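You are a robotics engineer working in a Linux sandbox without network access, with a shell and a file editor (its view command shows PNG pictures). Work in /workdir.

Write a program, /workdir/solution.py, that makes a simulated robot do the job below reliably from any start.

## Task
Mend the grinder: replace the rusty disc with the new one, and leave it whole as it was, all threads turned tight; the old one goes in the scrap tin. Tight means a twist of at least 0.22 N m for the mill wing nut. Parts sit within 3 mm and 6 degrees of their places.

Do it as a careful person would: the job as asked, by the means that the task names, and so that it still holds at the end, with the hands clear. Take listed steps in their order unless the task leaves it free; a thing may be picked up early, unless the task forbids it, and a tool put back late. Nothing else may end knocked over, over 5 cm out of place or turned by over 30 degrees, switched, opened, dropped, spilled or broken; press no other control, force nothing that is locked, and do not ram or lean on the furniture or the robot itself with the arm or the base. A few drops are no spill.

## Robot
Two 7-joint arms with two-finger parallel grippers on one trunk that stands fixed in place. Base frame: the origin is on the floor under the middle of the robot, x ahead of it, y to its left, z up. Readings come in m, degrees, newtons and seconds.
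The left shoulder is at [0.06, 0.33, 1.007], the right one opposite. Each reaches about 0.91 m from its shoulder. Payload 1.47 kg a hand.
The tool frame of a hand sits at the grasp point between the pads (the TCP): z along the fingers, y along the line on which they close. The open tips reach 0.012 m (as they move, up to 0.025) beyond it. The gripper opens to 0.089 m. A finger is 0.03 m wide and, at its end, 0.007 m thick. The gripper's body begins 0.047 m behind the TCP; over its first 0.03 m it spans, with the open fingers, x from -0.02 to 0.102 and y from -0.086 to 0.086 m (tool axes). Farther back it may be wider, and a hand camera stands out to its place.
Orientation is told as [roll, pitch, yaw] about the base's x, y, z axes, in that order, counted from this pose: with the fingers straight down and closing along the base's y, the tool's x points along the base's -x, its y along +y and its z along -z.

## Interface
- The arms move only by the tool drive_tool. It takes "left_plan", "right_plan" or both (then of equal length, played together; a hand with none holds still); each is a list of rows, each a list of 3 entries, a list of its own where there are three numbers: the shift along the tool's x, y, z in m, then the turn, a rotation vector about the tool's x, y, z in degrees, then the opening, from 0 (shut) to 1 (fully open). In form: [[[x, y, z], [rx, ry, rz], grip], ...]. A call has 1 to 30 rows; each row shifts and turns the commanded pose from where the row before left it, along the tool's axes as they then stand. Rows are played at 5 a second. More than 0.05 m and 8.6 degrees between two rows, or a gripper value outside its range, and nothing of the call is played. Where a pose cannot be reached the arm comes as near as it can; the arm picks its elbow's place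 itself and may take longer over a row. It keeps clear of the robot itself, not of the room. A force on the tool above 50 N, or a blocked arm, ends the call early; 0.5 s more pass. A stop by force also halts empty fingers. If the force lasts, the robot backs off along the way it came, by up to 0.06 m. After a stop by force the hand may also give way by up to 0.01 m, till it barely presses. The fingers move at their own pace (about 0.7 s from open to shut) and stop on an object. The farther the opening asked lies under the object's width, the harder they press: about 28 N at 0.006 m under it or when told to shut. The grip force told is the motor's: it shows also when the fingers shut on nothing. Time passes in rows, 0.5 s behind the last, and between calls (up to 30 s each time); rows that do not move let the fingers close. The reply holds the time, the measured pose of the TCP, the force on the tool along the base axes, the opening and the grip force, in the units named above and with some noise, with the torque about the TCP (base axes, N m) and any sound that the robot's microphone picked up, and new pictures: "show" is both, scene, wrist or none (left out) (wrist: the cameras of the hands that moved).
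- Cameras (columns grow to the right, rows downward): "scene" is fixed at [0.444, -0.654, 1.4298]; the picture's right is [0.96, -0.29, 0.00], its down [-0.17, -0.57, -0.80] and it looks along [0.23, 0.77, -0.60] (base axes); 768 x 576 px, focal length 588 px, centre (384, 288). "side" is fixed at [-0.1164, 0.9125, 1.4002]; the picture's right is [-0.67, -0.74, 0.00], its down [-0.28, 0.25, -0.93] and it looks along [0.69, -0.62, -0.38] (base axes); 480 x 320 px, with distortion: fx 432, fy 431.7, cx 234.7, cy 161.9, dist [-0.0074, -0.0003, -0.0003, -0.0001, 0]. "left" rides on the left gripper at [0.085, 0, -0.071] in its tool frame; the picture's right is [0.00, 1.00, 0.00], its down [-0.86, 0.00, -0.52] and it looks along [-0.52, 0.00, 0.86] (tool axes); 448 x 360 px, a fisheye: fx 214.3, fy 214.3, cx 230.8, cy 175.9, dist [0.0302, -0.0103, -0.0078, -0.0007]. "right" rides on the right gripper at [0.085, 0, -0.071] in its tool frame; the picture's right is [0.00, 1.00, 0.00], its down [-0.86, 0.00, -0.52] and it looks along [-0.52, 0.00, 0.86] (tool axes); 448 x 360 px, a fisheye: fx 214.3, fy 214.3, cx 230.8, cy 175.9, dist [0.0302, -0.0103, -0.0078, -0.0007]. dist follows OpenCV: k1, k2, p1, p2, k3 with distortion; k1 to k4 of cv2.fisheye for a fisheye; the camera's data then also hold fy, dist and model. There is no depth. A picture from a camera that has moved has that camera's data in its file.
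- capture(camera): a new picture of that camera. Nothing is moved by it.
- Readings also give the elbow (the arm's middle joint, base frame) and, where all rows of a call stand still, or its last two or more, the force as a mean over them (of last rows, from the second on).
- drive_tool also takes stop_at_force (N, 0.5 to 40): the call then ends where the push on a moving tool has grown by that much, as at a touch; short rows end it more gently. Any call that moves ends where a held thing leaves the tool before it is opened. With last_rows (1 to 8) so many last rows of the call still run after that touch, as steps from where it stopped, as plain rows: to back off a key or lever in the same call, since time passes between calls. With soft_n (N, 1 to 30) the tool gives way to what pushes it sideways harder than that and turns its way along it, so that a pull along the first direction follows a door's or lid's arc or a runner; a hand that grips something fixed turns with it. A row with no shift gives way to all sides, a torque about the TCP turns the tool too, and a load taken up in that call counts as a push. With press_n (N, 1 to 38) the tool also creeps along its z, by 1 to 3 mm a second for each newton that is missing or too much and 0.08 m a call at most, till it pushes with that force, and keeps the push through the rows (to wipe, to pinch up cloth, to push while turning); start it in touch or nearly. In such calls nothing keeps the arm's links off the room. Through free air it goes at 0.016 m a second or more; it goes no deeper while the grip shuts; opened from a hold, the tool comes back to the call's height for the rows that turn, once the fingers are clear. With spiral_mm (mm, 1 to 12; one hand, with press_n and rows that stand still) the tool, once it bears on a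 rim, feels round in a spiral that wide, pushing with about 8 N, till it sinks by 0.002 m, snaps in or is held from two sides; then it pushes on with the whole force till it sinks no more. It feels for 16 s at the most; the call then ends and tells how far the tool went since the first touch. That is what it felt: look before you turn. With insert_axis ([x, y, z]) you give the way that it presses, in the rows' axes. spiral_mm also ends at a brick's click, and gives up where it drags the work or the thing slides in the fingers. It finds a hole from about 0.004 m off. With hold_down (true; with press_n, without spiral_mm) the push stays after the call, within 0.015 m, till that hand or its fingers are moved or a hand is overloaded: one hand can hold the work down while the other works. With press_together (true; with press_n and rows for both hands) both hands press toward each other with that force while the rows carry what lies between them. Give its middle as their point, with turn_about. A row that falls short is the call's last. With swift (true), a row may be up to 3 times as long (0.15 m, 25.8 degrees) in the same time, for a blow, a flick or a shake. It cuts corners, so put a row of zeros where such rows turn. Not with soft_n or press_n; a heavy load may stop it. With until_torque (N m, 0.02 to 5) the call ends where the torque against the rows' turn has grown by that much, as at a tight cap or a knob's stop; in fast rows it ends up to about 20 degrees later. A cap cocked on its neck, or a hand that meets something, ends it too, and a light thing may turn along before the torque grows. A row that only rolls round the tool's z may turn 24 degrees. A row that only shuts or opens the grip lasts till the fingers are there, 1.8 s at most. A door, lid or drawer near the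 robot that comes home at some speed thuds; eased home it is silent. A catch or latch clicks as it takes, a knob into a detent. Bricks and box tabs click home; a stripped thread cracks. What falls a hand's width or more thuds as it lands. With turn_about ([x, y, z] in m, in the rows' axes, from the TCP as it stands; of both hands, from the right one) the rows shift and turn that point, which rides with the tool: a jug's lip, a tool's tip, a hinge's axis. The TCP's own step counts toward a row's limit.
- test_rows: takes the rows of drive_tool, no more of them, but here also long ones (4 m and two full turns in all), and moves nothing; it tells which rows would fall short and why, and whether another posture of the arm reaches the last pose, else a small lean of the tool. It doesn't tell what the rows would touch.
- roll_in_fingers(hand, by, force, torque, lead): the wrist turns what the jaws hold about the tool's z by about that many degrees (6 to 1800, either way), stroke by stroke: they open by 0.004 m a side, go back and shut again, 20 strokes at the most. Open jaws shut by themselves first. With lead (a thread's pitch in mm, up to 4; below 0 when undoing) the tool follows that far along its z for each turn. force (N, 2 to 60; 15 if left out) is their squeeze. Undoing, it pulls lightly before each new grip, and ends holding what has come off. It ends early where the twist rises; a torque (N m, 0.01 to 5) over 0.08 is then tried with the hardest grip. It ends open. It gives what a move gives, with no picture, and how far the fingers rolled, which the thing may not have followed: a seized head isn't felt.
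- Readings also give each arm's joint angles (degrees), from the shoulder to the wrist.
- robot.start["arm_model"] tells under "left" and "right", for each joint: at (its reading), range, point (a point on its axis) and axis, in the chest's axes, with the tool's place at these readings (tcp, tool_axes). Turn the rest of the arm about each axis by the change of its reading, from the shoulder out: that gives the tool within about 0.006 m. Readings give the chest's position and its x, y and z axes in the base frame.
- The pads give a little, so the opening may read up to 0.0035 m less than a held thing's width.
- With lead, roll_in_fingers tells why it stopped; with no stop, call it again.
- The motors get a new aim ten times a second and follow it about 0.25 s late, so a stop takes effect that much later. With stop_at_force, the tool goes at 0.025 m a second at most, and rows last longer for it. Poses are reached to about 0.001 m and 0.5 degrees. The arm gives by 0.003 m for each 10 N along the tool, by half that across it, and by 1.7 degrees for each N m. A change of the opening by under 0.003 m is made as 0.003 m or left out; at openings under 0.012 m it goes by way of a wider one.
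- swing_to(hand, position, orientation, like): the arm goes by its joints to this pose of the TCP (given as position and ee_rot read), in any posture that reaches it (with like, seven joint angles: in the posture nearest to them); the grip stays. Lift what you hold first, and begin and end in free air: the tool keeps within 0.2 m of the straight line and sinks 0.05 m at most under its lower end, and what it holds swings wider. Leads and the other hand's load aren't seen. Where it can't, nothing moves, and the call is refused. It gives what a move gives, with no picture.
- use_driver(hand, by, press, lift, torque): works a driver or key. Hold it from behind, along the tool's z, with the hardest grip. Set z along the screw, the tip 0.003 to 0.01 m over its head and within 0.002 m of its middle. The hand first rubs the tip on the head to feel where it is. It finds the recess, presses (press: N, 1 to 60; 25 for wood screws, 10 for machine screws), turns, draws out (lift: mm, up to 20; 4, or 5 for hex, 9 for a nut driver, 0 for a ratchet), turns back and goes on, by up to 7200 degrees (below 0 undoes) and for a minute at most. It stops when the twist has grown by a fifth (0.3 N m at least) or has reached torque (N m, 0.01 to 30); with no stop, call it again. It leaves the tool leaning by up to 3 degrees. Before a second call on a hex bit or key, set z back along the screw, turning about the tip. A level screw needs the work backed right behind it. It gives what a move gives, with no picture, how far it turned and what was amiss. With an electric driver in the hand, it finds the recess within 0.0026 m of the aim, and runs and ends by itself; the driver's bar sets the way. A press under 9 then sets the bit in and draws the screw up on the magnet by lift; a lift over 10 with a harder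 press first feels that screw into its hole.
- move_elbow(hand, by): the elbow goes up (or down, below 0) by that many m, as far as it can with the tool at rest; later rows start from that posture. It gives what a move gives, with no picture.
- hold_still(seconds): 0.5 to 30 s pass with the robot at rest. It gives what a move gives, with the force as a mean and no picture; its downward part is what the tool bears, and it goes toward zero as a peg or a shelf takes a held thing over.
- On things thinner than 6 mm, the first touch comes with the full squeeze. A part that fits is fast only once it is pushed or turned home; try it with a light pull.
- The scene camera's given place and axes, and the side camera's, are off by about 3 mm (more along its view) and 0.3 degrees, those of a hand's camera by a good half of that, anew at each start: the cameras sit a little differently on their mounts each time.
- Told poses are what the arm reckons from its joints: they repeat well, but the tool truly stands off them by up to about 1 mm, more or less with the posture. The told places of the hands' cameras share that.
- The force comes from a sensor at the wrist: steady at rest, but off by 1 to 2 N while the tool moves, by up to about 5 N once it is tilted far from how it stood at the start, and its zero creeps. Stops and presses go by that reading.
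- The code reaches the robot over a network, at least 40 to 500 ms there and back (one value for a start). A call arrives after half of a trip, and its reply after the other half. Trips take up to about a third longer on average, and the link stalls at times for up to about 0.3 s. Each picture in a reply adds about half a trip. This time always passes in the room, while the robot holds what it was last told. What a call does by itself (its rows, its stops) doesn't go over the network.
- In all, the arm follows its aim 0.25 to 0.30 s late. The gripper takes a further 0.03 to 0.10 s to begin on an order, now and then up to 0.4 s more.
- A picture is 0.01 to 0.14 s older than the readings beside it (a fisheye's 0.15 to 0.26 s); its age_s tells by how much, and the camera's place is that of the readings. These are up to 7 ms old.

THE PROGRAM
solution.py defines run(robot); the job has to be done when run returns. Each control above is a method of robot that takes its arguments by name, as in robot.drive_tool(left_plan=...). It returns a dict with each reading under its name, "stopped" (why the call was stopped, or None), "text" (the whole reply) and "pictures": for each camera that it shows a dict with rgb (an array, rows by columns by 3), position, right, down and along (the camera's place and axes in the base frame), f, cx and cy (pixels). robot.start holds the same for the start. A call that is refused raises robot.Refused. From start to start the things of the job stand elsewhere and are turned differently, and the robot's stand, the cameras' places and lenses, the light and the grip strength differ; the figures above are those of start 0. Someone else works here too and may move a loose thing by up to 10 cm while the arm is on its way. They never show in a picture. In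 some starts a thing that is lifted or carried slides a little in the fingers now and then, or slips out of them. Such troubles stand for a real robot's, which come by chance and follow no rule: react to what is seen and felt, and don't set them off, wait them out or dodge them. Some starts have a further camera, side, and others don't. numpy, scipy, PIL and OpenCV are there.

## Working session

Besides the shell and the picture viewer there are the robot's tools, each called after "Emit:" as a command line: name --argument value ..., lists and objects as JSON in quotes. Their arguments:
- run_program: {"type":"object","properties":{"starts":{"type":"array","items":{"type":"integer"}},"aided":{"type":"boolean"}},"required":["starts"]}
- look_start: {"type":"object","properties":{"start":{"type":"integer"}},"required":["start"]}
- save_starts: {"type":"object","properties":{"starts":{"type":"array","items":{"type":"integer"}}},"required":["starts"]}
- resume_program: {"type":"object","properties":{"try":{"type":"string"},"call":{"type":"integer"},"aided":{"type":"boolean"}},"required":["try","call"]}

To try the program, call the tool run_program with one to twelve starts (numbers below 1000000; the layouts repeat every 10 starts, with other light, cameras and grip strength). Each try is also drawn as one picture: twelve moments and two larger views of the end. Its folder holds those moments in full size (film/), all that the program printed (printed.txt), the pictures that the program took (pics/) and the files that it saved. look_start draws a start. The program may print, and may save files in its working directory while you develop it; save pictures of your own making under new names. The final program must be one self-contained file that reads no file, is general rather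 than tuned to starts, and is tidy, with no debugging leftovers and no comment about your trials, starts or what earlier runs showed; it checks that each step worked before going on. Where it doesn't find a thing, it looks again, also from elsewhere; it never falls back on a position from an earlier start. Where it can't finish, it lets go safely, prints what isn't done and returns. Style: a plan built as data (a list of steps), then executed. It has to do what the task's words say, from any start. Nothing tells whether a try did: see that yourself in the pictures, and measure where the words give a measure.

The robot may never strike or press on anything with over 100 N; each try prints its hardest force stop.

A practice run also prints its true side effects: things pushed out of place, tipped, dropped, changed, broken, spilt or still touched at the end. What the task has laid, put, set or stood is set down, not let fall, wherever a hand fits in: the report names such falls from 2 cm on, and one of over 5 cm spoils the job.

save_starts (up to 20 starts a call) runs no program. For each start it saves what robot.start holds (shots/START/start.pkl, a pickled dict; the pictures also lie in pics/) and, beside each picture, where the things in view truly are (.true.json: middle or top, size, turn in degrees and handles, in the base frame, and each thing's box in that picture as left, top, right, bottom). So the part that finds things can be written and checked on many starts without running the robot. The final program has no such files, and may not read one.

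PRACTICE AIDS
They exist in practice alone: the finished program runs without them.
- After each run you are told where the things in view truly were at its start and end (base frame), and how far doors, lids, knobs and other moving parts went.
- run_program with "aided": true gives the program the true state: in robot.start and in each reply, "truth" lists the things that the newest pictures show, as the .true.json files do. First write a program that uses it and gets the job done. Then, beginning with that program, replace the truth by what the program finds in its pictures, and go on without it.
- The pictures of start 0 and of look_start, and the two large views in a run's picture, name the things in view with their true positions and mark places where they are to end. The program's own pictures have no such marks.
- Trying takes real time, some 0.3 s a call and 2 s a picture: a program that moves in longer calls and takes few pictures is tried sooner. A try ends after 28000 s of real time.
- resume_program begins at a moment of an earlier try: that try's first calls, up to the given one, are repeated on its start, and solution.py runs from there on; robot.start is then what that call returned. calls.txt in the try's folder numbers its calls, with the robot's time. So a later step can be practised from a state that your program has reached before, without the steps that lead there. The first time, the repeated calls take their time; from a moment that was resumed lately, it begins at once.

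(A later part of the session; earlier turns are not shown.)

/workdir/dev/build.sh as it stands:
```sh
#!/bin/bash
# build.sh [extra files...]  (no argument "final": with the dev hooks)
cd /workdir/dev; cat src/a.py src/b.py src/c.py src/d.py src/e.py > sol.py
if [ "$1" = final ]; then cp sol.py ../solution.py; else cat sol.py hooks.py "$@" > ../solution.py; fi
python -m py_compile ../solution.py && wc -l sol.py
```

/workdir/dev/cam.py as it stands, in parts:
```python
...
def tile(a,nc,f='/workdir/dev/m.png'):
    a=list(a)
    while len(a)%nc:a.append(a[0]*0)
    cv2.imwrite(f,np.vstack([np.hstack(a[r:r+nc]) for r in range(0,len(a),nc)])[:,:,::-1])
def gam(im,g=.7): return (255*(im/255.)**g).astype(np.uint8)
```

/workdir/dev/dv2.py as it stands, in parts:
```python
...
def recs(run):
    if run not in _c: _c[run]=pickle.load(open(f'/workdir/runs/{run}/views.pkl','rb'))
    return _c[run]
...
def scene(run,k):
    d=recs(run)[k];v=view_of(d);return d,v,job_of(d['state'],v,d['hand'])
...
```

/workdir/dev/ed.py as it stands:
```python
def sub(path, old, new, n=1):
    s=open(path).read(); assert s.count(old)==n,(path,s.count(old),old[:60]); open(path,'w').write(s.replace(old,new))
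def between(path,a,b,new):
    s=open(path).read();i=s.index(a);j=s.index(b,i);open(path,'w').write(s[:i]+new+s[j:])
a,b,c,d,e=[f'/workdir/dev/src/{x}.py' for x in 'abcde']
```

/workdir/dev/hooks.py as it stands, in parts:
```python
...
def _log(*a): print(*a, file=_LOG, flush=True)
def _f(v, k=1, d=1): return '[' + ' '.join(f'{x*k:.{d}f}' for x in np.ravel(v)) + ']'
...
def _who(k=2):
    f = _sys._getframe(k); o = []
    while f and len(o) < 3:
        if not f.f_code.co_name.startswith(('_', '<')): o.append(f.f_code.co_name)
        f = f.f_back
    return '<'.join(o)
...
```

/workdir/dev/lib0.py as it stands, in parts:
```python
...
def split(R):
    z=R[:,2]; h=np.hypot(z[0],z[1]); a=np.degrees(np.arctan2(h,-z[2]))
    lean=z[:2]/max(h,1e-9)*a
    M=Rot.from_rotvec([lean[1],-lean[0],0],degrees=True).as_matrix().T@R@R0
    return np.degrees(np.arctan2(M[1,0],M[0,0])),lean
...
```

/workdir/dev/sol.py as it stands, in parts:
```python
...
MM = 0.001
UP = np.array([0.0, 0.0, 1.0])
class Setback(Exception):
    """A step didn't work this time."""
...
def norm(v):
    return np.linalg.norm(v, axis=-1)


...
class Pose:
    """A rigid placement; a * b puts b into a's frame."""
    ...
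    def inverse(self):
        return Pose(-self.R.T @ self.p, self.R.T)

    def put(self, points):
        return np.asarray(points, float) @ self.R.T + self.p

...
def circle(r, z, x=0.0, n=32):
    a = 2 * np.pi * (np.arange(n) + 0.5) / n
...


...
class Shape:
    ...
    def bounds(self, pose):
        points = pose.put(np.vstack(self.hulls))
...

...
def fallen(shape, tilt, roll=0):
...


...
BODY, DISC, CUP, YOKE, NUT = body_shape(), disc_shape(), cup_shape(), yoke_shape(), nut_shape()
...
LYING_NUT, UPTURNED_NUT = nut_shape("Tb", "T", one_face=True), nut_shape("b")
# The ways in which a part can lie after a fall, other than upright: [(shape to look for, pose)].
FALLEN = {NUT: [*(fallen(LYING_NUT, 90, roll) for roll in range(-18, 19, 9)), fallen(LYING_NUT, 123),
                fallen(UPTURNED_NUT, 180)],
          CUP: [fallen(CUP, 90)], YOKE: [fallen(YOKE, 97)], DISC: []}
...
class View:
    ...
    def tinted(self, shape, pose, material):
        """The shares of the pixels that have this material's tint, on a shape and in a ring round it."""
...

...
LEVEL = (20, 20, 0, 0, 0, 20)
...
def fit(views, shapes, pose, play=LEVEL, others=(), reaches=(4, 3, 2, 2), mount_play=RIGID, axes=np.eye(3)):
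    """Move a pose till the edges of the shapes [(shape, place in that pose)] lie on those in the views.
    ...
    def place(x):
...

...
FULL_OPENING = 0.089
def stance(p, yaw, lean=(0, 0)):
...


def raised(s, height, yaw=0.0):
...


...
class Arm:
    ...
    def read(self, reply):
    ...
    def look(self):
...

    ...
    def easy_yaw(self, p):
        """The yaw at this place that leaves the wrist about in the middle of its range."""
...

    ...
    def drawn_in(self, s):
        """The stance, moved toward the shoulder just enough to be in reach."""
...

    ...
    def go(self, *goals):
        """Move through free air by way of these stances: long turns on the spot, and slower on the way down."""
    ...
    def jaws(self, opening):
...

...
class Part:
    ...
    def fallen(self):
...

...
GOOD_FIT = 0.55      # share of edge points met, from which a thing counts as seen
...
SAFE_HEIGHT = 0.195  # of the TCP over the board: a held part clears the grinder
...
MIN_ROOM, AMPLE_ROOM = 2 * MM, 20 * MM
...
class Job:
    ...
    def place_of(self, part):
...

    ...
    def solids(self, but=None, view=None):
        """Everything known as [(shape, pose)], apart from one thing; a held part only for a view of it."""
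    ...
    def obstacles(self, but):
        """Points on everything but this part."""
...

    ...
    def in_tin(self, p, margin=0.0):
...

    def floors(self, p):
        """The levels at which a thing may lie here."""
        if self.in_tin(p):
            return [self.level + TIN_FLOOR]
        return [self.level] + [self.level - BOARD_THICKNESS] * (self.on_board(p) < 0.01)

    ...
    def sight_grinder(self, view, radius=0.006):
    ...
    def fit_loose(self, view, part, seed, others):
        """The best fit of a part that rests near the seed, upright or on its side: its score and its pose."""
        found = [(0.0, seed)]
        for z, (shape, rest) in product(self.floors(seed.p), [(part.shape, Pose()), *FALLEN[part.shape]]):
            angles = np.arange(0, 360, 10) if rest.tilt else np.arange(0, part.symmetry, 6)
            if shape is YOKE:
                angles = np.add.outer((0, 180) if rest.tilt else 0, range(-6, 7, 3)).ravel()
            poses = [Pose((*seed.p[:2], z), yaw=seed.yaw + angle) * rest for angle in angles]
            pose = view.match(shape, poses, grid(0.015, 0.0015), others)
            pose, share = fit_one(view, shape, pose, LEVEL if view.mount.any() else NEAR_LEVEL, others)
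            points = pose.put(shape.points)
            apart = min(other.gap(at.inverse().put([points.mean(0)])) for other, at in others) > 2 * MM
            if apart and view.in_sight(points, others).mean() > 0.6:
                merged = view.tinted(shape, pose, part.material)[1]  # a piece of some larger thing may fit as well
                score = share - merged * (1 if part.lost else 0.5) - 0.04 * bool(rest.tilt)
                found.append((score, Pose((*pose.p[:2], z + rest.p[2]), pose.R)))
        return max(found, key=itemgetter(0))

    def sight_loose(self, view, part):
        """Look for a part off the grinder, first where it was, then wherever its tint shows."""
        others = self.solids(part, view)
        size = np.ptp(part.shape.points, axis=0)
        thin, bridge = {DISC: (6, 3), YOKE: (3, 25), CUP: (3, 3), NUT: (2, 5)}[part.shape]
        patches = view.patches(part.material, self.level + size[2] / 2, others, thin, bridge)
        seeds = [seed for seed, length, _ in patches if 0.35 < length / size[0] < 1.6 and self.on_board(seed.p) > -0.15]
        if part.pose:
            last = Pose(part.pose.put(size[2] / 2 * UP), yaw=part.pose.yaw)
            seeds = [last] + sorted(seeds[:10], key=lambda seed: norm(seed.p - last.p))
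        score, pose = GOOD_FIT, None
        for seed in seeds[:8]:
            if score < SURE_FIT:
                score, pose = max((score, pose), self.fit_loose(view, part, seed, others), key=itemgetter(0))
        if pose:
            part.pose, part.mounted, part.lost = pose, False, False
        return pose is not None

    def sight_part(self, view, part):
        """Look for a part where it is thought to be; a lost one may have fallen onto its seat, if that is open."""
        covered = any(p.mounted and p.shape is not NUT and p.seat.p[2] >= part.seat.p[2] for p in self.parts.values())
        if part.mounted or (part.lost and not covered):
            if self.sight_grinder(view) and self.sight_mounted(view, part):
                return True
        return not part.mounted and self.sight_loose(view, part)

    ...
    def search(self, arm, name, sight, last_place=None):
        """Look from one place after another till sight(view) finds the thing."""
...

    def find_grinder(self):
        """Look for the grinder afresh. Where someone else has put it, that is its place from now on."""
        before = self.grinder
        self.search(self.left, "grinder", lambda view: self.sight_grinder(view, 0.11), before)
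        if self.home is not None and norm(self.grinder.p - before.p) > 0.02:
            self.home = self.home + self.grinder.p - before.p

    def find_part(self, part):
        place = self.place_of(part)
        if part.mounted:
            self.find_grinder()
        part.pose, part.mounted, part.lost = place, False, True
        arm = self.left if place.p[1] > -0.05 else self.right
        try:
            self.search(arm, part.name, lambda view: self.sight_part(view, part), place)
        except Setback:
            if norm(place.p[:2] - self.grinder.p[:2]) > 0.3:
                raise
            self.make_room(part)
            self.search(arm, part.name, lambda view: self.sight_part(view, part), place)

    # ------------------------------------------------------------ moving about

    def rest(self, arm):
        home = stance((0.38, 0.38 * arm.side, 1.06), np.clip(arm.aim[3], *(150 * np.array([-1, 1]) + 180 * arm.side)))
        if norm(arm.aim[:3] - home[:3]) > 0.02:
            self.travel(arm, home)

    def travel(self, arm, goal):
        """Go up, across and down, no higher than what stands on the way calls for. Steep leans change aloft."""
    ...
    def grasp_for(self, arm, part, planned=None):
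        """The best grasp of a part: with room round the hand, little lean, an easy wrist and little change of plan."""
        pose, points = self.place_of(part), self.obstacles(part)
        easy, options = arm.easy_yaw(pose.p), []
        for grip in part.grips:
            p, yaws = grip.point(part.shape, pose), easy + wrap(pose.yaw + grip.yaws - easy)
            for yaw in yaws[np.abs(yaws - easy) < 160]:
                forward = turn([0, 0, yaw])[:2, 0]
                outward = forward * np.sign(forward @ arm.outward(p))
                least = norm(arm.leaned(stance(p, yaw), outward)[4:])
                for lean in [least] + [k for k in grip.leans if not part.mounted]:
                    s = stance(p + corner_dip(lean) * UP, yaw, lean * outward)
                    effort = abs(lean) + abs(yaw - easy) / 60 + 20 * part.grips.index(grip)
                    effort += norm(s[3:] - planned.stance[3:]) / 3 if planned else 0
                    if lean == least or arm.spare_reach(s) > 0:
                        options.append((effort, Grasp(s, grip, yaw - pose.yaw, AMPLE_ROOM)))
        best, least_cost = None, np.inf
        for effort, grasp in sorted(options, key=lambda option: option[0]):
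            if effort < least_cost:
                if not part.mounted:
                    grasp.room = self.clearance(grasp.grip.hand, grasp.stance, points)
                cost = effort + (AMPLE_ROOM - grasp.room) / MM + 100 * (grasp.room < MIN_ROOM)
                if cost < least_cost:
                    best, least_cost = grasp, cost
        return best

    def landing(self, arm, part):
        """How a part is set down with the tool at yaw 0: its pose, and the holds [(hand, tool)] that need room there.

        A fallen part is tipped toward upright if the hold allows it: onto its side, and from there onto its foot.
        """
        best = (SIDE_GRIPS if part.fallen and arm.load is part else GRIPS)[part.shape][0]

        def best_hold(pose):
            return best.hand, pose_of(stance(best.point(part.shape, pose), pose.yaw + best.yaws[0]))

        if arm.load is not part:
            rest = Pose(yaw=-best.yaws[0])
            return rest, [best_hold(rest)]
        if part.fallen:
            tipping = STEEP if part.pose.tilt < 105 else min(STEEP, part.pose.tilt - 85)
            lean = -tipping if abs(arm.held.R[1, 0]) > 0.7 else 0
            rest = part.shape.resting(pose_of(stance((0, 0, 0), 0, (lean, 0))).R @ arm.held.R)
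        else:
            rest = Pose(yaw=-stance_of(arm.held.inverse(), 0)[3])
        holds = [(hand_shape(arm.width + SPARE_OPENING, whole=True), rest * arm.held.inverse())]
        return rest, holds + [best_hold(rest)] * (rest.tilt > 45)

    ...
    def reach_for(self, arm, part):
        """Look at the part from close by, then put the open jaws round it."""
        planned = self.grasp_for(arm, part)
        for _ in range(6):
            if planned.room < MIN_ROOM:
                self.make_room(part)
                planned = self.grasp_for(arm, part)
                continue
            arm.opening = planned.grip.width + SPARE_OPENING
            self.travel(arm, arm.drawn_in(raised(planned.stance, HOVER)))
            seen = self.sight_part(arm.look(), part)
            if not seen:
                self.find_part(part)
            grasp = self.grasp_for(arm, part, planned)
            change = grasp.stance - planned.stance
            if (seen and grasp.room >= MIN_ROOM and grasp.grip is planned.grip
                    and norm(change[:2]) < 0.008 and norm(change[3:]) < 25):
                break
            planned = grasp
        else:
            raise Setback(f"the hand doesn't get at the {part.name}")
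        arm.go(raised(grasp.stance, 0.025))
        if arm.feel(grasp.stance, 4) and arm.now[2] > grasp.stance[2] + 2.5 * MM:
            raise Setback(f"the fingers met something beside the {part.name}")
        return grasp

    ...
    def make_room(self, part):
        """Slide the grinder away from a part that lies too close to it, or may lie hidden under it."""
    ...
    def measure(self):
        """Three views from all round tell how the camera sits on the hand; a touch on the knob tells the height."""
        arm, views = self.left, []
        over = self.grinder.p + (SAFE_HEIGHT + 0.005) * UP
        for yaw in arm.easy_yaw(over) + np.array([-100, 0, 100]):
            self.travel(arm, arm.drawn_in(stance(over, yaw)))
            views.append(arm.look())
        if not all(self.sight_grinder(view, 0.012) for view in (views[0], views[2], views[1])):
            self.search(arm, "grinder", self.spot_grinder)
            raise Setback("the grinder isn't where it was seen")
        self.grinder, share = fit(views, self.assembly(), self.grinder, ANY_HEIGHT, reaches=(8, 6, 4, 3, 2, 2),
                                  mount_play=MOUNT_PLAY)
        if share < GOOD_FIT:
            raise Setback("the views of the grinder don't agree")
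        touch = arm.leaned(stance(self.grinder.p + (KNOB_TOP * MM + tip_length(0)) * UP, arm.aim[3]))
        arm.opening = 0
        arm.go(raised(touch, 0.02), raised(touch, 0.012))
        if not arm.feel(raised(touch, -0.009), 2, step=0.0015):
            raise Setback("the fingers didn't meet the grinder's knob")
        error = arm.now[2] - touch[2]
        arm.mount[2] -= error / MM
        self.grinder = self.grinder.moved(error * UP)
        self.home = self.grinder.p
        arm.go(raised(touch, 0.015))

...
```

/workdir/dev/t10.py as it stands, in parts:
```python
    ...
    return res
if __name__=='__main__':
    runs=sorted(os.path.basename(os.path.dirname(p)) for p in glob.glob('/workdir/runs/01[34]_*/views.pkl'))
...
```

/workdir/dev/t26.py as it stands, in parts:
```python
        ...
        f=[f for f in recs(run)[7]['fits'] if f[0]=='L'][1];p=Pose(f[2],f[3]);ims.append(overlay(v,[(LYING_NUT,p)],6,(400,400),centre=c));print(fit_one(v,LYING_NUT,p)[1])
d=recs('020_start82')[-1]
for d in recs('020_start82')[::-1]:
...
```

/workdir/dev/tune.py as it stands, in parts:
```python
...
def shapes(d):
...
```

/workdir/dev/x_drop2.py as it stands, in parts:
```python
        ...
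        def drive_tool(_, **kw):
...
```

View /workdir/dev/m.png

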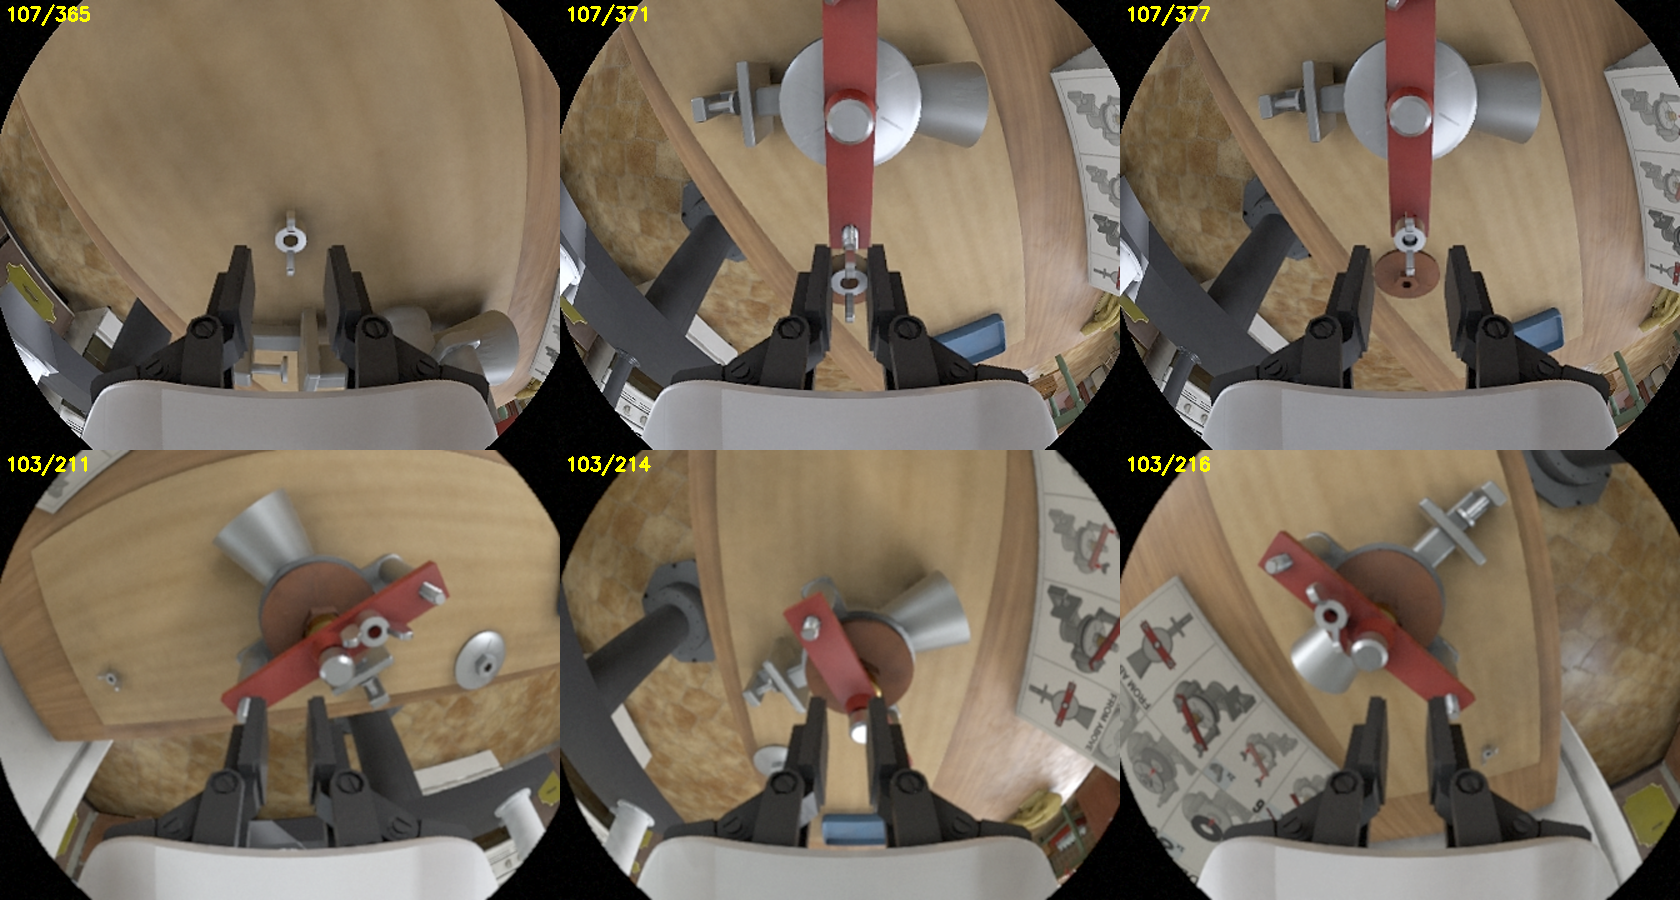

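```bash
cd /workdir/dev; cat > p4.py <<'E'
from ed import *
sub(e,'''    def floors(self, p):
        """The levels at which a thing may lie here."""
        if self.in_tin(p):
''','''    def on_top(self, p):
        """Whether a point is as high as the grinder's plate or yoke."""
        return p[2] > self.level + 0.06

    def perches(self):
        """Places on top of the grinder where a small part may come to lie."""
        mounted = [part.shape for part in self.parts.values() if part.mounted]
        on_yoke = [(x, 0, 126) for x in (-50, -25, 25, 50) if YOKE in mounted]
        return self.grinder.put(MM * np.array([*circle(30, 86 if DISC in mounted else 79, n=8), *on_yoke]))

    def floors(self, p):
        """The levels at which a thing may lie here."""
        if self.on_top(p):
            return [p[2]]
        if self.in_tin(p):
''')
sub(e,'''                merged = view.tinted(shape, pose, part.material)[1]  # a piece of some larger thing may fit as well
                score = share - merged * (1 if part.lost else 0.5) - 0.04 * bool(rest.tilt)
''','''                on, around = view.tinted(shape, pose, part.material)  # a piece of some larger thing may fit as well
                doubt = max(0.6 - on, 0) if self.on_top(pose.p) else around * (1 if part.lost else 0.5)
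                score = share - doubt - 0.04 * bool(rest.tilt)
''')
sub(e,'''            last = Pose(part.pose.put(size[2] / 2 * UP), yaw=part.pose.yaw)
''','''            low, high = part.shape.bounds(part.pose)
            last = Pose((*(low + high)[:2] / 2, self.level if part.lost else low[2]), yaw=part.pose.yaw)
''')
sub(e,'''    def sight_part(self, view, part):''','''    def sight_perched(self, views, part):
        """Look for a part on top of the grinder. There is much there that looks like it, so all views have to agree."""
        others, found = self.solids(part), [(0.0, None)]
        for view, p in product(views, self.perches()):
            score, pose = self.fit_loose(view, part, Pose(p), others)
            if score > GOOD_FIT:
                shape = min(RESTS[part.shape], key=lambda rest: abs(rest[1].tilt - pose.tilt))[0]
                found.append(fit(views, [(shape, Pose())], pose, LEVEL, others)[::-1])
        share, pose = max(found, key=itemgetter(0))
        if share > GOOD_FIT:
            part.pose, part.lost = pose, False
        return share > GOOD_FIT

    def sight_part(self, view, part):''')
sub(e,'[(part.shape, Pose()), *FALLEN[part.shape]]','RESTS[part.shape]')
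s=open(b).read();i=s.index('# The ways in which a part can lie')
s=s[:i]+'''# The ways in which a part may lie: [(shape to look for, pose)].
RESTS = {NUT: [(NUT, Pose()), *(fallen(LYING_NUT, 90, roll) for roll in range(-18, 19, 9)), fallen(LYING_NUT, 123),
               fallen(UPTURNED_NUT, 180)],
         CUP: [(CUP, Pose()), fallen(CUP, 90)], YOKE: [(YOKE, Pose()), fallen(YOKE, 97)], DISC: [(DISC, Pose())]}


'''
open(b,'w').write(s)
between(e,'        try:\n            self.search(arm, part.name','    # ------------------------------------------------------------ moving about','''        try:
            self.search(arm, part.name, lambda view: self.sight_part(view, part), place)
        except Setback:
            if norm(place.p[:2] - self.grinder.p[:2]) > 0.3:
                raise
            if not (part.shape in (NUT, CUP) and self.sight_perched(self.look_round(), part)):
                self.make_room(part)
                self.search(arm, part.name, lambda view: self.sight_part(view, part), place)

''')
sub(e,'''    def find_grinder(self):''','''    def look_round(self):
        """Three views of the grinder, from all round."""
        arm, views = self.left, []
        over = self.grinder.p + (SAFE_HEIGHT + 0.005) * UP
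        for yaw in arm.easy_yaw(over) + np.array([-100, 0, 100]):
            self.travel(arm, arm.drawn_in(stance(over, yaw)))
            views.append(arm.look())
        return views

    def find_grinder(self):''')
between(e,'''        """Three views from all round tell how''','        if not all(self.sight_grinder(view, 0.012)','''        """Views from all round tell how the camera sits on the hand; a touch on the knob tells the height."""
        arm, views = self.left, self.look_round()
''')
sub(e,'''        pose, points = self.place_of(part), self.obstacles(part)
''','''        pose, points = self.place_of(part), self.obstacles(part)
        points = points[points[:, 2] > part.shape.bounds(pose)[0][2] + 3 * MM]  # not what it lies on
''')
sub(e,'''            if planned.room < MIN_ROOM:
                self.make_room(part)''','''            if self.cramped(planned):
                self.make_room(part)''')
sub(e,'''            if (seen and grasp.room >= MIN_ROOM and grasp.grip is planned.grip''','''            if (seen and not self.cramped(grasp) and grasp.grip is planned.grip''')
sub(e,'''    def landing(self, arm, part):''','''    def cramped(self, grasp):
        """Whether the grinder has to give way for this grasp."""
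        return grasp.room < MIN_ROOM and not self.on_top(grasp.stance)

    def landing(self, arm, part):''')
E
python p4.py; ./build.sh; awk 'length>120' sol.py
cat > x_perch.py <<'E'

# ---- perch test: let nuts and the cup fall from just over the grinder
_rng = None; _done = set()
_travel = Job.travel
def _travel2(s, arm, goal):
    global _rng
    if _rng is None: _rng = np.random.default_rng(int(abs(s.left.tool_in_camera.p[0] * 1e9 + s.left.aim[:3].sum() * 1e7)) % 2**31 + 7)
    part = arm.load; back = 'insert' in _who(2)
    key = part and (part.name, back)
    if not part or part.shape not in (NUT, CUP) or key in _done or part.fallen: return _travel(s, arm, goal)
    _done.add(key)
    if _rng.random() > (.35 if back else .7): return _travel(s, arm, goal)
    if part.shape is NUT and _rng.random() < .7: q = (_rng.uniform(22, 52) * _rng.choice([-1, 1]), _rng.uniform(-6, 6), 126); h = _rng.uniform(10, 42)
    else: a = _rng.uniform(0, 6.28); r = _rng.uniform(22, 34); q = (r * np.cos(a), r * np.sin(a), 86); h = _rng.uniform(45, 80) if part.shape is CUP else 60
    p = s.grinder.put(np.array(q) * MM) + (h * MM + .027) * UP
    g = stance(np.r_[p[:2], s.level + SAFE_HEIGHT], arm.easy_yaw(p) + _rng.uniform(-60, 60))
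    _travel(s, arm, arm.drawn_in(g)); arm.go(raised(arm.aim, min(0, max(p[2], s.level + .178 * (part.shape is NUT)) - arm.aim[2])))
    real = arm.robot; z = [[0, 0, 0], [0, 0, 0]]
    real.drive_tool(**{arm.hand + '_plan': [[*z, (arm.width + .012) / FULL_OPENING]] * 3})
    try: arm.jaws(0)
    finally:
        real.capture(camera='scene'); name = part.name.replace('first ', '').replace('second ', '')
        _log('DROP', part.name, back, 'at', _f(q, 1, 0), [(_f(s.grinder.inverse().put(t['centre']), 1000, 0), t['yaw'], t.get('tilt')) for t in _S['truth'] if name in t['name']])
    raise Setback('test')
Job.travel = _travel2
E
python - <<'E'
import cv2,glob,numpy as np
from cam import tile,gam
from PIL import Image
ims=[]
for n in (257,262,265,276,278,291):
    im=gam(np.array(Image.open(f'/workdir/runs/021_start107/pics/{n}_left.png').convert('RGB')),.75).copy();cv2.putText(im,str(n),(5,20),0,.6,(255,255,0),2);ims.append(im)
tile(ims,3)
E
```

```text
1510 sol.py
```

View /workdir/dev/m.png

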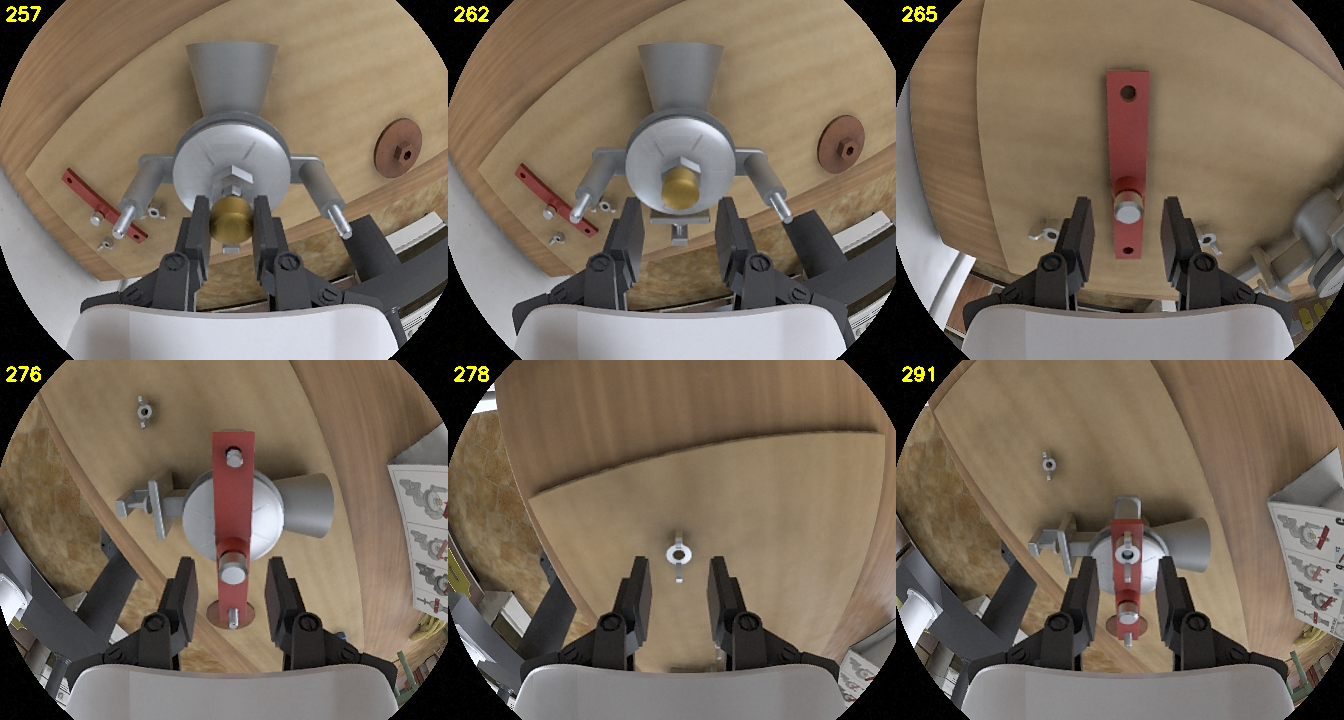

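```bash
cd /workdir/dev; cat > t28.py <<'E'
from dv2 import *
import sol,sys,time
def test(run,ks,name):
    S=[scene(run,k) for k in ks];views=[s[1] for s in S];d,v,j=S[0]
    for w in views: w.mount=views[0].mount
    part=j.parts[name];part.lost=True;part.mounted=False
    T=[t for t in d['truth'] if name.split()[-1] in t['name']] if d['truth'] else []
    f=sol.fit
    def g(vs,shapes,pose,*a,**k):
        p,sh=f(vs,shapes,pose,*a,**k)
        if len(vs)>1: print('   ',round(p.tilt),(j.grinder.inverse().put(p.put([0,0,.01]))*1e3).round(),round(sh,2),[round(w.tinted(shapes[0][0],p,part.material)[0],2) for w in vs])
        return p,sh
    sol.fit=g;t0=time.time();ok=j.sight_perched(views,part);sol.fit=f
    print(run,ks,ok,[((j.grinder.inverse().put(t['centre'])*1e3).round(),t['tilt']) for t in T],f'{time.time()-t0:.0f}s')
if __name__=='__main__':
    for run in ('020_start82','019_start80'):
        print([(k,d['who'].split('<')[0][:3],round(norm(d['tool'][0][:2]-d['state']['job']['grinder'][1][:2])*100)) for k,d in enumerate(recs(run)) if d['state']['job']['grinder'] and any(p['lost'] for p in d['state']['parts'].values())][:16])
E
python t28.py
```

```text
[(7, 'sea', 23), (12, 'sea', 3), (14, 'sea', 24), (15, 'sea', 24), (16, 'sea', 24), (17, 'sea', 24), (18, 'sea', 14), (19, 'sea', 40), (20, 'sea', 24), (21, 'sea', 24), (22, 'sea', 24), (23, 'sea', 24), (24, 'sea', 14), (25, 'sea', 40), (26, 'sea', 24), (27, 'sea', 24)]
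[(7, 'sea', 11), (12, 'sea', 15), (20, 'sea', 14), (21, 'sea', 14), (22, 'sea', 14), (23, 'sea', 18), (24, 'sea', 18), (25, 'sea', 32), (28, 'sea', 0), (29, 'sea', 0), (30, 'sea', 0), (31, 'sea', 18), (32, 'sea', 18), (33, 'sea', 32), (36, 'sea', 0), (37, 'sea', 0)]
```

```bash
cd /workdir/dev; python -c "
from t28 import *
test('019_start80',(28,29,30),'thrust cup')
test('020_start82',(14,15,16),'second wing nut')
test('020_start82',(1,2,3),'second wing nut')"; ./build.sh x_perch.py
```

```text
    90 [-31.   0.  99.] 0.58 [np.float64(0.77), np.float64(0.76), np.float64(0.73)]
    90 [-31.   0.  99.] 0.55 [np.float64(0.78), np.float64(0.76), np.float64(0.73)]
    90 [-30.   5.  99.] 0.65 [np.float64(0.77), np.float64(0.74), np.float64(0.74)]
    90 [-30.   5.  99.] 0.65 [np.float64(0.77), np.float64(0.74), np.float64(0.74)]
019_start80 (28, 29, 30) True [(array([-32.,   3., 100.]), 90)] 7s
020_start82 (14, 15, 16) False [(array([-175., -149.,   10.]), 0), (array([ 53.,   3., 142.]), 65)] 16s
020_start82 (1, 2, 3) False [(array([-66.,  -2., 136.]), 0), (array([ 66.,  -2., 136.]), 0)] 57s
1510 sol.py
```

Emit:
run_program --starts '[120,121,122,123,124,125,126,127,128,129]' --aided true

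```text
start 120: the program ran to its end; ended at 715 s after 364 calls; force stops 0; side effects: mill worn was dropped, not set down; picture: runs/022_start120/film.png
truly, at the start (base frame, m): spare corn grinder middle [0.694, 0.257, 0.801], turned -51.0 degrees; fixed grinding ring middle [0.708, 0.268, 0.804], turned -51.0 degrees; new disc middle [0.628, 0.059, 0.74], turned 76.0 degrees; brass thrust cup middle [0.708, 0.268, 0.838], turned -51.0 degrees; red mill yoke middle [0.708, 0.268, 0.865], turned -51.0 degrees; mill wing nut middle [0.667, 0.319, 0.867], turned -51.0 degrees; mill wing nut middle [0.749, 0.216, 0.867], turned -51.0 degrees; rusty disc middle [0.708, 0.268, 0.819], turned -51.0 degrees; scrap tin top [0.72, -0.203, 0.734], turned -92.0 degrees
truly, at the end (base frame, m): spare corn grinder middle [0.621, 0.286, 0.801], turned -51.0 degrees; fixed grinding ring middle [0.635, 0.297, 0.804], turned -51.0 degrees; new disc middle [0.628, 0.058, 0.74], turned 76.0 degrees; brass thrust cup middle [0.606, 0.447, 0.738], turned -3.0 degrees; red mill yoke middle [0.696, 0.516, 0.747], turned -44.0 degrees; mill wing nut middle [0.691, 0.419, 0.741], turned -82.0 degrees; mill wing nut middle [0.606, 0.516, 0.741], turned 109.0 degrees; rusty disc middle [0.625, 0.119, 0.746], turned -58.0 degrees; scrap tin top [0.72, -0.203, 0.734], turned -92.0 degrees
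take off the second wing nut: the second wing nut slipped out of the fingers
take off the second wing nut: the second wing nut slipped out of the fingers
take off the rusty disc: the rusty disc slipped out of the fingers
take off the rusty disc: the hand doesn't get at the rusty disc
take off the rusty disc: the hand doesn't get at the rusty disc
take off the rusty disc: the hand doesn't get at the rusty disc
take off the rusty disc: the hand doesn't get at the rusty disc
Not done: take off the rusty disc; put on the new disc; put on the thrust cup; put on the yoke; screw the first wing nut tight; screw the second wing nut tight; put the rusty disc in the scrap tin; slide the grinder back to its place; take the hands clear

start 121: the program ran to its end; ended at 400 s after 205 calls; force stops 0; side effects: none; picture: runs/022_start121/film.png
truly, at the start (base frame, m): spare corn grinder middle [0.711, 0.262, 0.801], turned -85.0 degrees; fixed grinding ring middle [0.728, 0.264, 0.804], turned -85.0 degrees; new disc middle [0.671, 0.034, 0.74], turned -174.0 degrees; brass thrust cup middle [0.728, 0.264, 0.838], turned -85.0 degrees; red mill yoke middle [0.728, 0.264, 0.865], turned -85.0 degrees; mill wing nut middle [0.722, 0.329, 0.867], turned -85.0 degrees; mill wing nut middle [0.734, 0.198, 0.867], turned -85.0 degrees; rusty disc middle [0.728, 0.264, 0.819], turned -85.0 degrees; scrap tin top [0.682, -0.128, 0.734], turned 149.0 degrees; scrap tin middle [0.682, -0.128, 0.741], turned 149.0 degrees
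truly, at the end (base frame, m): spare corn grinder middle [0.711, 0.262, 0.801], turned -85.0 degrees; fixed grinding ring middle [0.729, 0.264, 0.804], turned -85.0 degrees; new disc middle [0.671, 0.034, 0.74], turned -174.0 degrees; brass thrust cup middle [0.812, 0.073, 0.738], turned -143.0 degrees; red mill yoke middle [0.679, 0.464, 0.747], turned 12.0 degrees; mill wing nut middle [0.678, 0.534, 0.741], turned 49.0 degrees; mill wing nut middle [0.62, 0.524, 0.741], turned 79.0 degrees; rusty disc middle [0.729, 0.264, 0.819], turned -85.0 degrees; scrap tin top [0.682, -0.128, 0.734], turned 149.0 degrees
take off the thrust cup: the thrust cup slipped out of the fingers
take off the thrust cup: the right arm fell short of its aim
take off the thrust cup: the right arm fell short of its aim
take off the thrust cup: the right arm fell short of its aim
take off the thrust cup: the right arm fell short of its aim
Not done: take off the thrust cup; take off the rusty disc; put on the new disc; put on the thrust cup; put on the yoke; screw the first wing nut tight; screw the second wing nut tight; put the rusty disc in the scrap tin; slide the grinder back to its place; take the hands clear

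start 122: the program ran to its end; ended at 489 s after 166 calls; force stops 0; side effects: none; picture: runs/022_start122/film.png
truly, at the start (base frame, m): spare corn grinder middle [0.702, 0.37, 0.801], turned -134.0 degrees; fixed grinding ring middle [0.715, 0.358, 0.804], turned -134.0 degrees; new disc middle [0.747, 0.114, 0.74], turned 61.0 degrees; brass thrust cup middle [0.715, 0.358, 0.838], turned -134.0 degrees; red mill yoke middle [0.715, 0.358, 0.865], turned -134.0 degrees; mill wing nut middle [0.76, 0.406, 0.867], turned -134.0 degrees; mill wing nut middle [0.669, 0.31, 0.867], turned -134.0 degrees; rusty disc middle [0.715, 0.358, 0.819], turned -134.0 degrees; scrap tin top [0.765, -0.104, 0.734], turned -89.0 degrees
truly, at the end (base frame, m): spare corn grinder middle [0.689, 0.368, 0.801], turned -134.0 degrees; fixed grinding ring middle [0.702, 0.356, 0.804], turned -134.0 degrees; new disc middle [0.747, 0.114, 0.74], turned 61.0 degrees; brass thrust cup middle [0.702, 0.356, 0.838], turned -134.0 degrees; red mill yoke middle [0.702, 0.356, 0.865], turned -134.0 degrees; mill wing nut middle [0.682, 0.339, 0.867], turned -59.0 degrees; mill wing nut middle [0.656, 0.309, 0.867], turned -134.0 degrees; rusty disc middle [0.702, 0.356, 0.819], turned -134.0 degrees; scrap tin top [0.765, -0.104, 0.734], turned -89.0 degrees
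take off the first wing nut: the first wing nut slipped out of the fingers
take off the first wing nut: the left arm fell short of its aim
take off the first wing nut: the left arm fell short of its aim
take off the first wing nut: the left arm fell short of its aim
take off the first wing nut: the left arm fell short of its aim
Not done: take off the first wing nut; take off the second wing nut; take off the yoke; take off the thrust cup; take off the rusty disc; put on the new disc; put on the thrust cup; put on the yoke; screw the first wing nut tight; screw the second wing nut tight; put the rusty disc in the scrap tin; slide the grinder back to its place; take the hands clear

start 123: the program ran to its end; ended at 1240 s after 553 calls; force stops 0; side effects: none; picture: runs/022_start123/film.png
truly, at the start (base frame, m): spare corn grinder middle [0.723, 0.168, 0.801], turned -64.0 degrees; fixed grinding ring middle [0.738, 0.176, 0.804], turned -64.0 degrees; new disc middle [0.578, -0.026, 0.74], turned 106.0 degrees; brass thrust cup middle [0.738, 0.176, 0.838], turned -64.0 degrees; red mill yoke middle [0.738, 0.176, 0.865], turned -64.0 degrees; mill wing nut middle [0.709, 0.235, 0.867], turned -64.0 degrees; mill wing nut middle [0.768, 0.117, 0.867], turned -64.0 degrees; rusty disc middle [0.738, 0.176, 0.819], turned -64.0 degrees; scrap tin top [0.703, -0.248, 0.734], turned -92.0 degrees
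truly, at the end (base frame, m): spare corn grinder middle [0.724, 0.176, 0.801], turned -65.0 degrees; fixed grinding ring middle [0.74, 0.184, 0.804], turned -65.0 degrees; new disc middle [0.739, 0.183, 0.819], turned 175.0 degrees; brass thrust cup middle [0.74, 0.184, 0.838], turned 164.0 degrees; red mill yoke middle [0.74, 0.184, 0.865], turned -65.0 degrees; mill wing nut middle [0.712, 0.244, 0.867], turned 94.0 degrees; mill wing nut middle [0.767, 0.124, 0.867], turned -91.0 degrees; rusty disc middle [0.695, -0.249, 0.744], turned -143.0 degrees; scrap tin top [0.703, -0.248, 0.734], turned -92.0 degrees
take off the first wing nut: the first wing nut slipped out of the fingers
put on the thrust cup: the thrust cup slipped out of the fingers
put on the thrust cup: the fingers met something beside the thrust cup
screw the first wing nut tight: the first wing nut slipped out of the fingers
The grinder is mended and the rusty disc lies in the scrap tin.

start 124: the program ran to its end; ended at 813 s after 351 calls; force stops 0; side effects: none; picture: runs/022_start124/film.png
truly, at the start (base frame, m): spare corn grinder middle [0.701, 0.199, 0.801], turned -114.0 degrees; fixed grinding ring middle [0.718, 0.192, 0.804], turned -114.0 degrees; new disc middle [0.619, -0.052, 0.74], turned -179.0 degrees; brass thrust cup middle [0.718, 0.192, 0.838], turned -114.0 degrees; red mill yoke middle [0.718, 0.192, 0.865], turned -114.0 degrees; mill wing nut middle [0.744, 0.253, 0.867], turned -114.0 degrees; mill wing nut middle [0.691, 0.132, 0.867], turned -114.0 degrees; rusty disc middle [0.718, 0.192, 0.819], turned -114.0 degrees; scrap tin top [0.741, -0.302, 0.734], turned -90.0 degrees
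truly, at the end (base frame, m): spare corn grinder middle [0.642, 0.156, 0.801], turned -118.0 degrees; fixed grinding ring middle [0.657, 0.148, 0.804], turned -118.0 degrees; new disc middle [0.657, 0.148, 0.819], turned -171.0 degrees; brass thrust cup middle [0.596, 0.269, 0.738], turned -170.0 degrees; red mill yoke middle [0.703, 0.393, 0.747], turned -175.0 degrees; mill wing nut middle [0.655, 0.454, 0.741], turned 132.0 degrees; mill wing nut middle [0.664, 0.323, 0.741], turned 58.0 degrees; rusty disc middle [0.634, 0.054, 0.74], turned 154.0 degrees; scrap tin top [0.741, -0.302, 0.734], turned -90.0 degrees
take off the first wing nut: the first wing nut slipped out of the fingers
put on the thrust cup: the thrust cup slipped out of the fingers
put on the thrust cup: the thrust cup doesn't go on
put on the thrust cup: the thrust cup doesn't go on
put on the thrust cup: the thrust cup doesn't go on
put on the thrust cup: the thrust cup doesn't go on
Not done: put on the thrust cup; put on the yoke; screw the first wing nut tight; screw the second wing nut tight; put the rusty disc in the scrap tin; slide the grinder back to its place; take the hands clear

start 125: the program ran to its end; ended at 769 s after 356 calls; force stops 0; side effects: none; picture: runs/022_start125/film.png
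truly, at the start (base frame, m): spare corn grinder middle [0.726, 0.387, 0.801], turned -76.0 degrees; fixed grinding ring middle [0.743, 0.392, 0.804], turned -76.0 degrees; new disc middle [0.584, 0.177, 0.74], turned -142.0 degrees; brass thrust cup middle [0.743, 0.392, 0.838], turned -76.0 degrees; red mill yoke middle [0.743, 0.392, 0.865], turned -76.0 degrees; mill wing nut middle [0.727, 0.456, 0.867], turned -76.0 degrees; mill wing nut middle [0.759, 0.328, 0.867], turned -76.0 degrees; rusty disc middle [0.743, 0.392, 0.819], turned -76.0 degrees; scrap tin top [0.712, 0.009, 0.734], turned -94.0 degrees
truly, at the end (base frame, m): spare corn grinder middle [0.721, 0.512, 0.801], turned -59.0 degrees; fixed grinding ring middle [0.736, 0.522, 0.804], turned -59.0 degrees; new disc middle [0.584, 0.177, 0.74], turned -142.0 degrees; brass thrust cup middle [0.678, 0.348, 0.743], turned -16.0 degrees; red mill yoke middle [0.676, 0.324, 0.747], turned 0.0 degrees; mill wing nut middle [0.685, 0.667, 0.741], turned -121.0 degrees; mill wing nut middle [0.636, 0.686, 0.741], turned 91.0 degrees; rusty disc middle [0.736, 0.522, 0.819], turned -72.0 degrees; scrap tin top [0.712, 0.009, 0.734], turned -94.0 degrees
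take off the first wing nut: the first wing nut slipped out of the fingers
take off the first wing nut: the left arm met something on its way
take off the second wing nut: the second wing nut slipped out of the fingers
take off the thrust cup: the thrust cup slipped out of the fingers
take off the thrust cup: the grinder can't be slid clear of the thrust cup
take off the thrust cup: the grinder can't be slid clear of the thrust cup
take off the thrust cup: the grinder can't be slid clear of the thrust cup
take off the thrust cup: the grinder can't be slid clear of the thrust cup
Not done: take off the thrust cup; take off the rusty disc; put on the new disc; put on the thrust cup; put on the yoke; screw the first wing nut tight; screw the second wing nut tight; put the rusty disc in the scrap tin; slide the grinder back to its place; take the hands clear

start 126: the program ran to its end; ended at 532 s after 257 calls; force stops 0; side effects: none; picture: runs/022_start126/film.png
truly, at the start (base frame, m): spare corn grinder middle [0.704, 0.237, 0.801], turned -111.0 degrees; fixed grinding ring middle [0.72, 0.231, 0.804], turned -111.0 degrees; new disc middle [0.744, 0.036, 0.74], turned 157.0 degrees; brass thrust cup middle [0.72, 0.231, 0.838], turned -111.0 degrees; red mill yoke middle [0.72, 0.231, 0.865], turned -111.0 degrees; mill wing nut middle [0.744, 0.293, 0.867], turned -111.0 degrees; mill wing nut middle [0.696, 0.17, 0.867], turned -111.0 degrees; rusty disc middle [0.72, 0.231, 0.819], turned -111.0 degrees; scrap tin top [0.723, -0.183, 0.734], turned -89.0 degrees
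truly, at the end (base frame, m): spare corn grinder middle [0.704, 0.237, 0.801], turned -112.0 degrees; fixed grinding ring middle [0.72, 0.231, 0.804], turned -112.0 degrees; new disc middle [0.744, 0.036, 0.74], turned 157.0 degrees; brass thrust cup middle [0.72, 0.231, 0.838], turned -112.0 degrees; red mill yoke middle [0.72, 0.231, 0.865], turned -112.0 degrees; mill wing nut middle [0.671, 0.37, 0.741], turned 4.0 degrees; mill wing nut middle [0.712, 0.209, 0.867], turned -76.0 degrees; rusty disc middle [0.72, 0.231, 0.819], turned -112.0 degrees; scrap tin top [0.723, -0.183, 0.734], turned -89.0 degrees
take off the first wing nut: the first wing nut slipped out of the fingers
take off the second wing nut: the second wing nut slipped out of the fingers
take off the second wing nut: the fingers met something beside the second wing nut
take off the second wing nut: the fingers met something beside the second wing nut
take off the second wing nut: the fingers met something beside the second wing nut
take off the second wing nut: the fingers met something beside the second wing nut
Not done: take off the second wing nut; take off the yoke; take off the thrust cup; take off the rusty disc; put on the new disc; put on the thrust cup; put on the yoke; screw the first wing nut tight; screw the second wing nut tight; put the rusty disc in the scrap tin; slide the grinder back to its place; take the hands clear

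start 127: the program ran to its end; ended at 421 s after 167 calls; force stops 0; side effects: none; picture: runs/022_start127/film.png
truly, at the start (base frame, m): spare corn grinder middle [0.728, 0.316, 0.801], turned -113.0 degrees; fixed grinding ring middle [0.744, 0.31, 0.804], turned -113.0 degrees; new disc middle [0.612, -0.011, 0.74], turned 27.0 degrees; brass thrust cup middle [0.744, 0.31, 0.838], turned -113.0 degrees; red mill yoke middle [0.744, 0.31, 0.865], turned -113.0 degrees; mill wing nut middle [0.77, 0.37, 0.867], turned -113.0 degrees; mill wing nut middle [0.717, 0.249, 0.867], turned -113.0 degrees; rusty disc middle [0.744, 0.31, 0.819], turned -113.0 degrees; scrap tin top [0.767, -0.143, 0.734], turned -85.0 degrees
truly, at the end (base frame, m): spare corn grinder middle [0.707, 0.316, 0.801], turned -113.0 degrees; fixed grinding ring middle [0.723, 0.31, 0.804], turned -113.0 degrees; new disc middle [0.612, -0.011, 0.74], turned 27.0 degrees; brass thrust cup middle [0.723, 0.309, 0.838], turned -113.0 degrees; red mill yoke middle [0.723, 0.31, 0.865], turned -113.0 degrees; mill wing nut middle [0.708, 0.278, 0.867], turned 27.0 degrees; mill wing nut middle [0.697, 0.249, 0.867], turned -113.0 degrees; rusty disc middle [0.723, 0.31, 0.819], turned -113.0 degrees; scrap tin top [0.767, -0.143, 0.734], turned -85.0 degrees
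take off the first wing nut: the first wing nut slipped out of the fingers
take off the first wing nut: the first wing nut is nowhere to be seen
take off the first wing nut: the first wing nut is nowhere to be seen
take off the first wing nut: the first wing nut is nowhere to be seen
take off the first wing nut: the first wing nut is nowhere to be seen
Not done: take off the first wing nut; take off the second wing nut; take off the yoke; take off the thrust cup; take off the rusty disc; put on the new disc; put on the thrust cup; put on the yoke; screw the first wing nut tight; screw the second wing nut tight; put the rusty disc in the scrap tin; slide the grinder back to its place; take the hands clear

start 128: the program ran to its end; ended at 1350 s after 676 calls; force stops 0; side effects: none; picture: runs/022_start128/film.png
truly, at the start (base frame, m): spare corn grinder middle [0.707, 0.141, 0.801], turned -95.0 degrees; fixed grinding ring middle [0.725, 0.139, 0.804], turned -95.0 degrees; new disc middle [0.715, -0.042, 0.74], turned 176.0 degrees; brass thrust cup middle [0.725, 0.139, 0.838], turned -95.0 degrees; red mill yoke middle [0.725, 0.139, 0.865], turned -95.0 degrees; mill wing nut middle [0.731, 0.205, 0.867], turned -95.0 degrees; mill wing nut middle [0.719, 0.073, 0.867], turned -95.0 degrees; rusty disc middle [0.725, 0.139, 0.819], turned -95.0 degrees; scrap tin top [0.734, -0.172, 0.734], turned -92.0 degrees
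truly, at the end (base frame, m): spare corn grinder middle [0.705, 0.137, 0.801], turned -93.0 degrees; fixed grinding ring middle [0.723, 0.135, 0.804], turned -93.0 degrees; new disc middle [0.723, 0.136, 0.819], turned -93.0 degrees; brass thrust cup middle [0.741, 0.162, 0.826], turned -46.0 degrees; red mill yoke middle [0.722, 0.137, 0.865], turned 87.0 degrees; mill wing nut middle [0.727, 0.202, 0.867], turned -118.0 degrees; mill wing nut middle [0.719, 0.07, 0.867], turned 63.0 degrees; rusty disc middle [0.73, -0.174, 0.744], turned 43.0 degrees; scrap tin top [0.734, -0.171, 0.734], turned -92.0 degrees
take off the second wing nut: the second wing nut slipped out of the fingers
take off the thrust cup: the thrust cup slipped out of the fingers
put on the thrust cup: the thrust cup slipped out of the fingers
screw the first wing nut tight: the first wing nut slipped out of the fingers
screw the first wing nut tight: the fingers missed the first wing nut
screw the second wing nut tight: the second wing nut couldn't be brought over its seat
The grinder is mended and the rusty disc lies in the scrap tin.

start 129: the program ran to its end; ended at 1086 s after 470 calls; force stops 0; side effects: none; picture: runs/022_start129/film.png
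truly, at the start (base frame, m): spare corn grinder middle [0.727, 0.278, 0.801], turned -68.0 degrees; fixed grinding ring middle [0.744, 0.285, 0.804], turned -68.0 degrees; new disc middle [0.576, 0.098, 0.74], turned 75.0 degrees; brass thrust cup middle [0.744, 0.285, 0.838], turned -68.0 degrees; red mill yoke middle [0.744, 0.285, 0.865], turned -68.0 degrees; mill wing nut middle [0.719, 0.346, 0.867], turned -68.0 degrees; mill wing nut middle [0.768, 0.223, 0.867], turned -68.0 degrees; rusty disc middle [0.744, 0.285, 0.819], turned -68.0 degrees; scrap tin top [0.711, -0.015, 0.734], turned -7.0 degrees
truly, at the end (base frame, m): spare corn grinder middle [0.686, 0.154, 0.801], turned -70.0 degrees; fixed grinding ring middle [0.703, 0.16, 0.804], turned -72.0 degrees; new disc middle [0.703, 0.159, 0.819], turned 110.0 degrees; brass thrust cup middle [0.704, 0.16, 0.838], turned 101.0 degrees; red mill yoke middle [0.704, 0.159, 0.865], turned -70.0 degrees; mill wing nut middle [0.676, 0.166, 0.831], turned -26.0 degrees; mill wing nut middle [0.657, 0.578, 0.741], turned 23.0 degrees; rusty disc middle [0.706, -0.011, 0.744], turned -118.0 degrees; scrap tin top [0.711, -0.015, 0.734], turned -7.0 degrees
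take off the second wing nut: the second wing nut slipped out of the fingers
put on the yoke: the yoke slipped out of the fingers
screw the first wing nut tight: the first wing nut slipped out of the fingers
screw the first wing nut tight: the first wing nut is nowhere to be seen
screw the first wing nut tight: the first wing nut is nowhere to be seen
screw the first wing nut tight: the first wing nut is nowhere to be seen
screw the first wing nut tight: the grinder can't be slid clear of the first wing nut
Not done: screw the first wing nut tight; screw the second wing nut tight; put the rusty disc in the scrap tin; slide the grinder back to its place; take the hands clear
```

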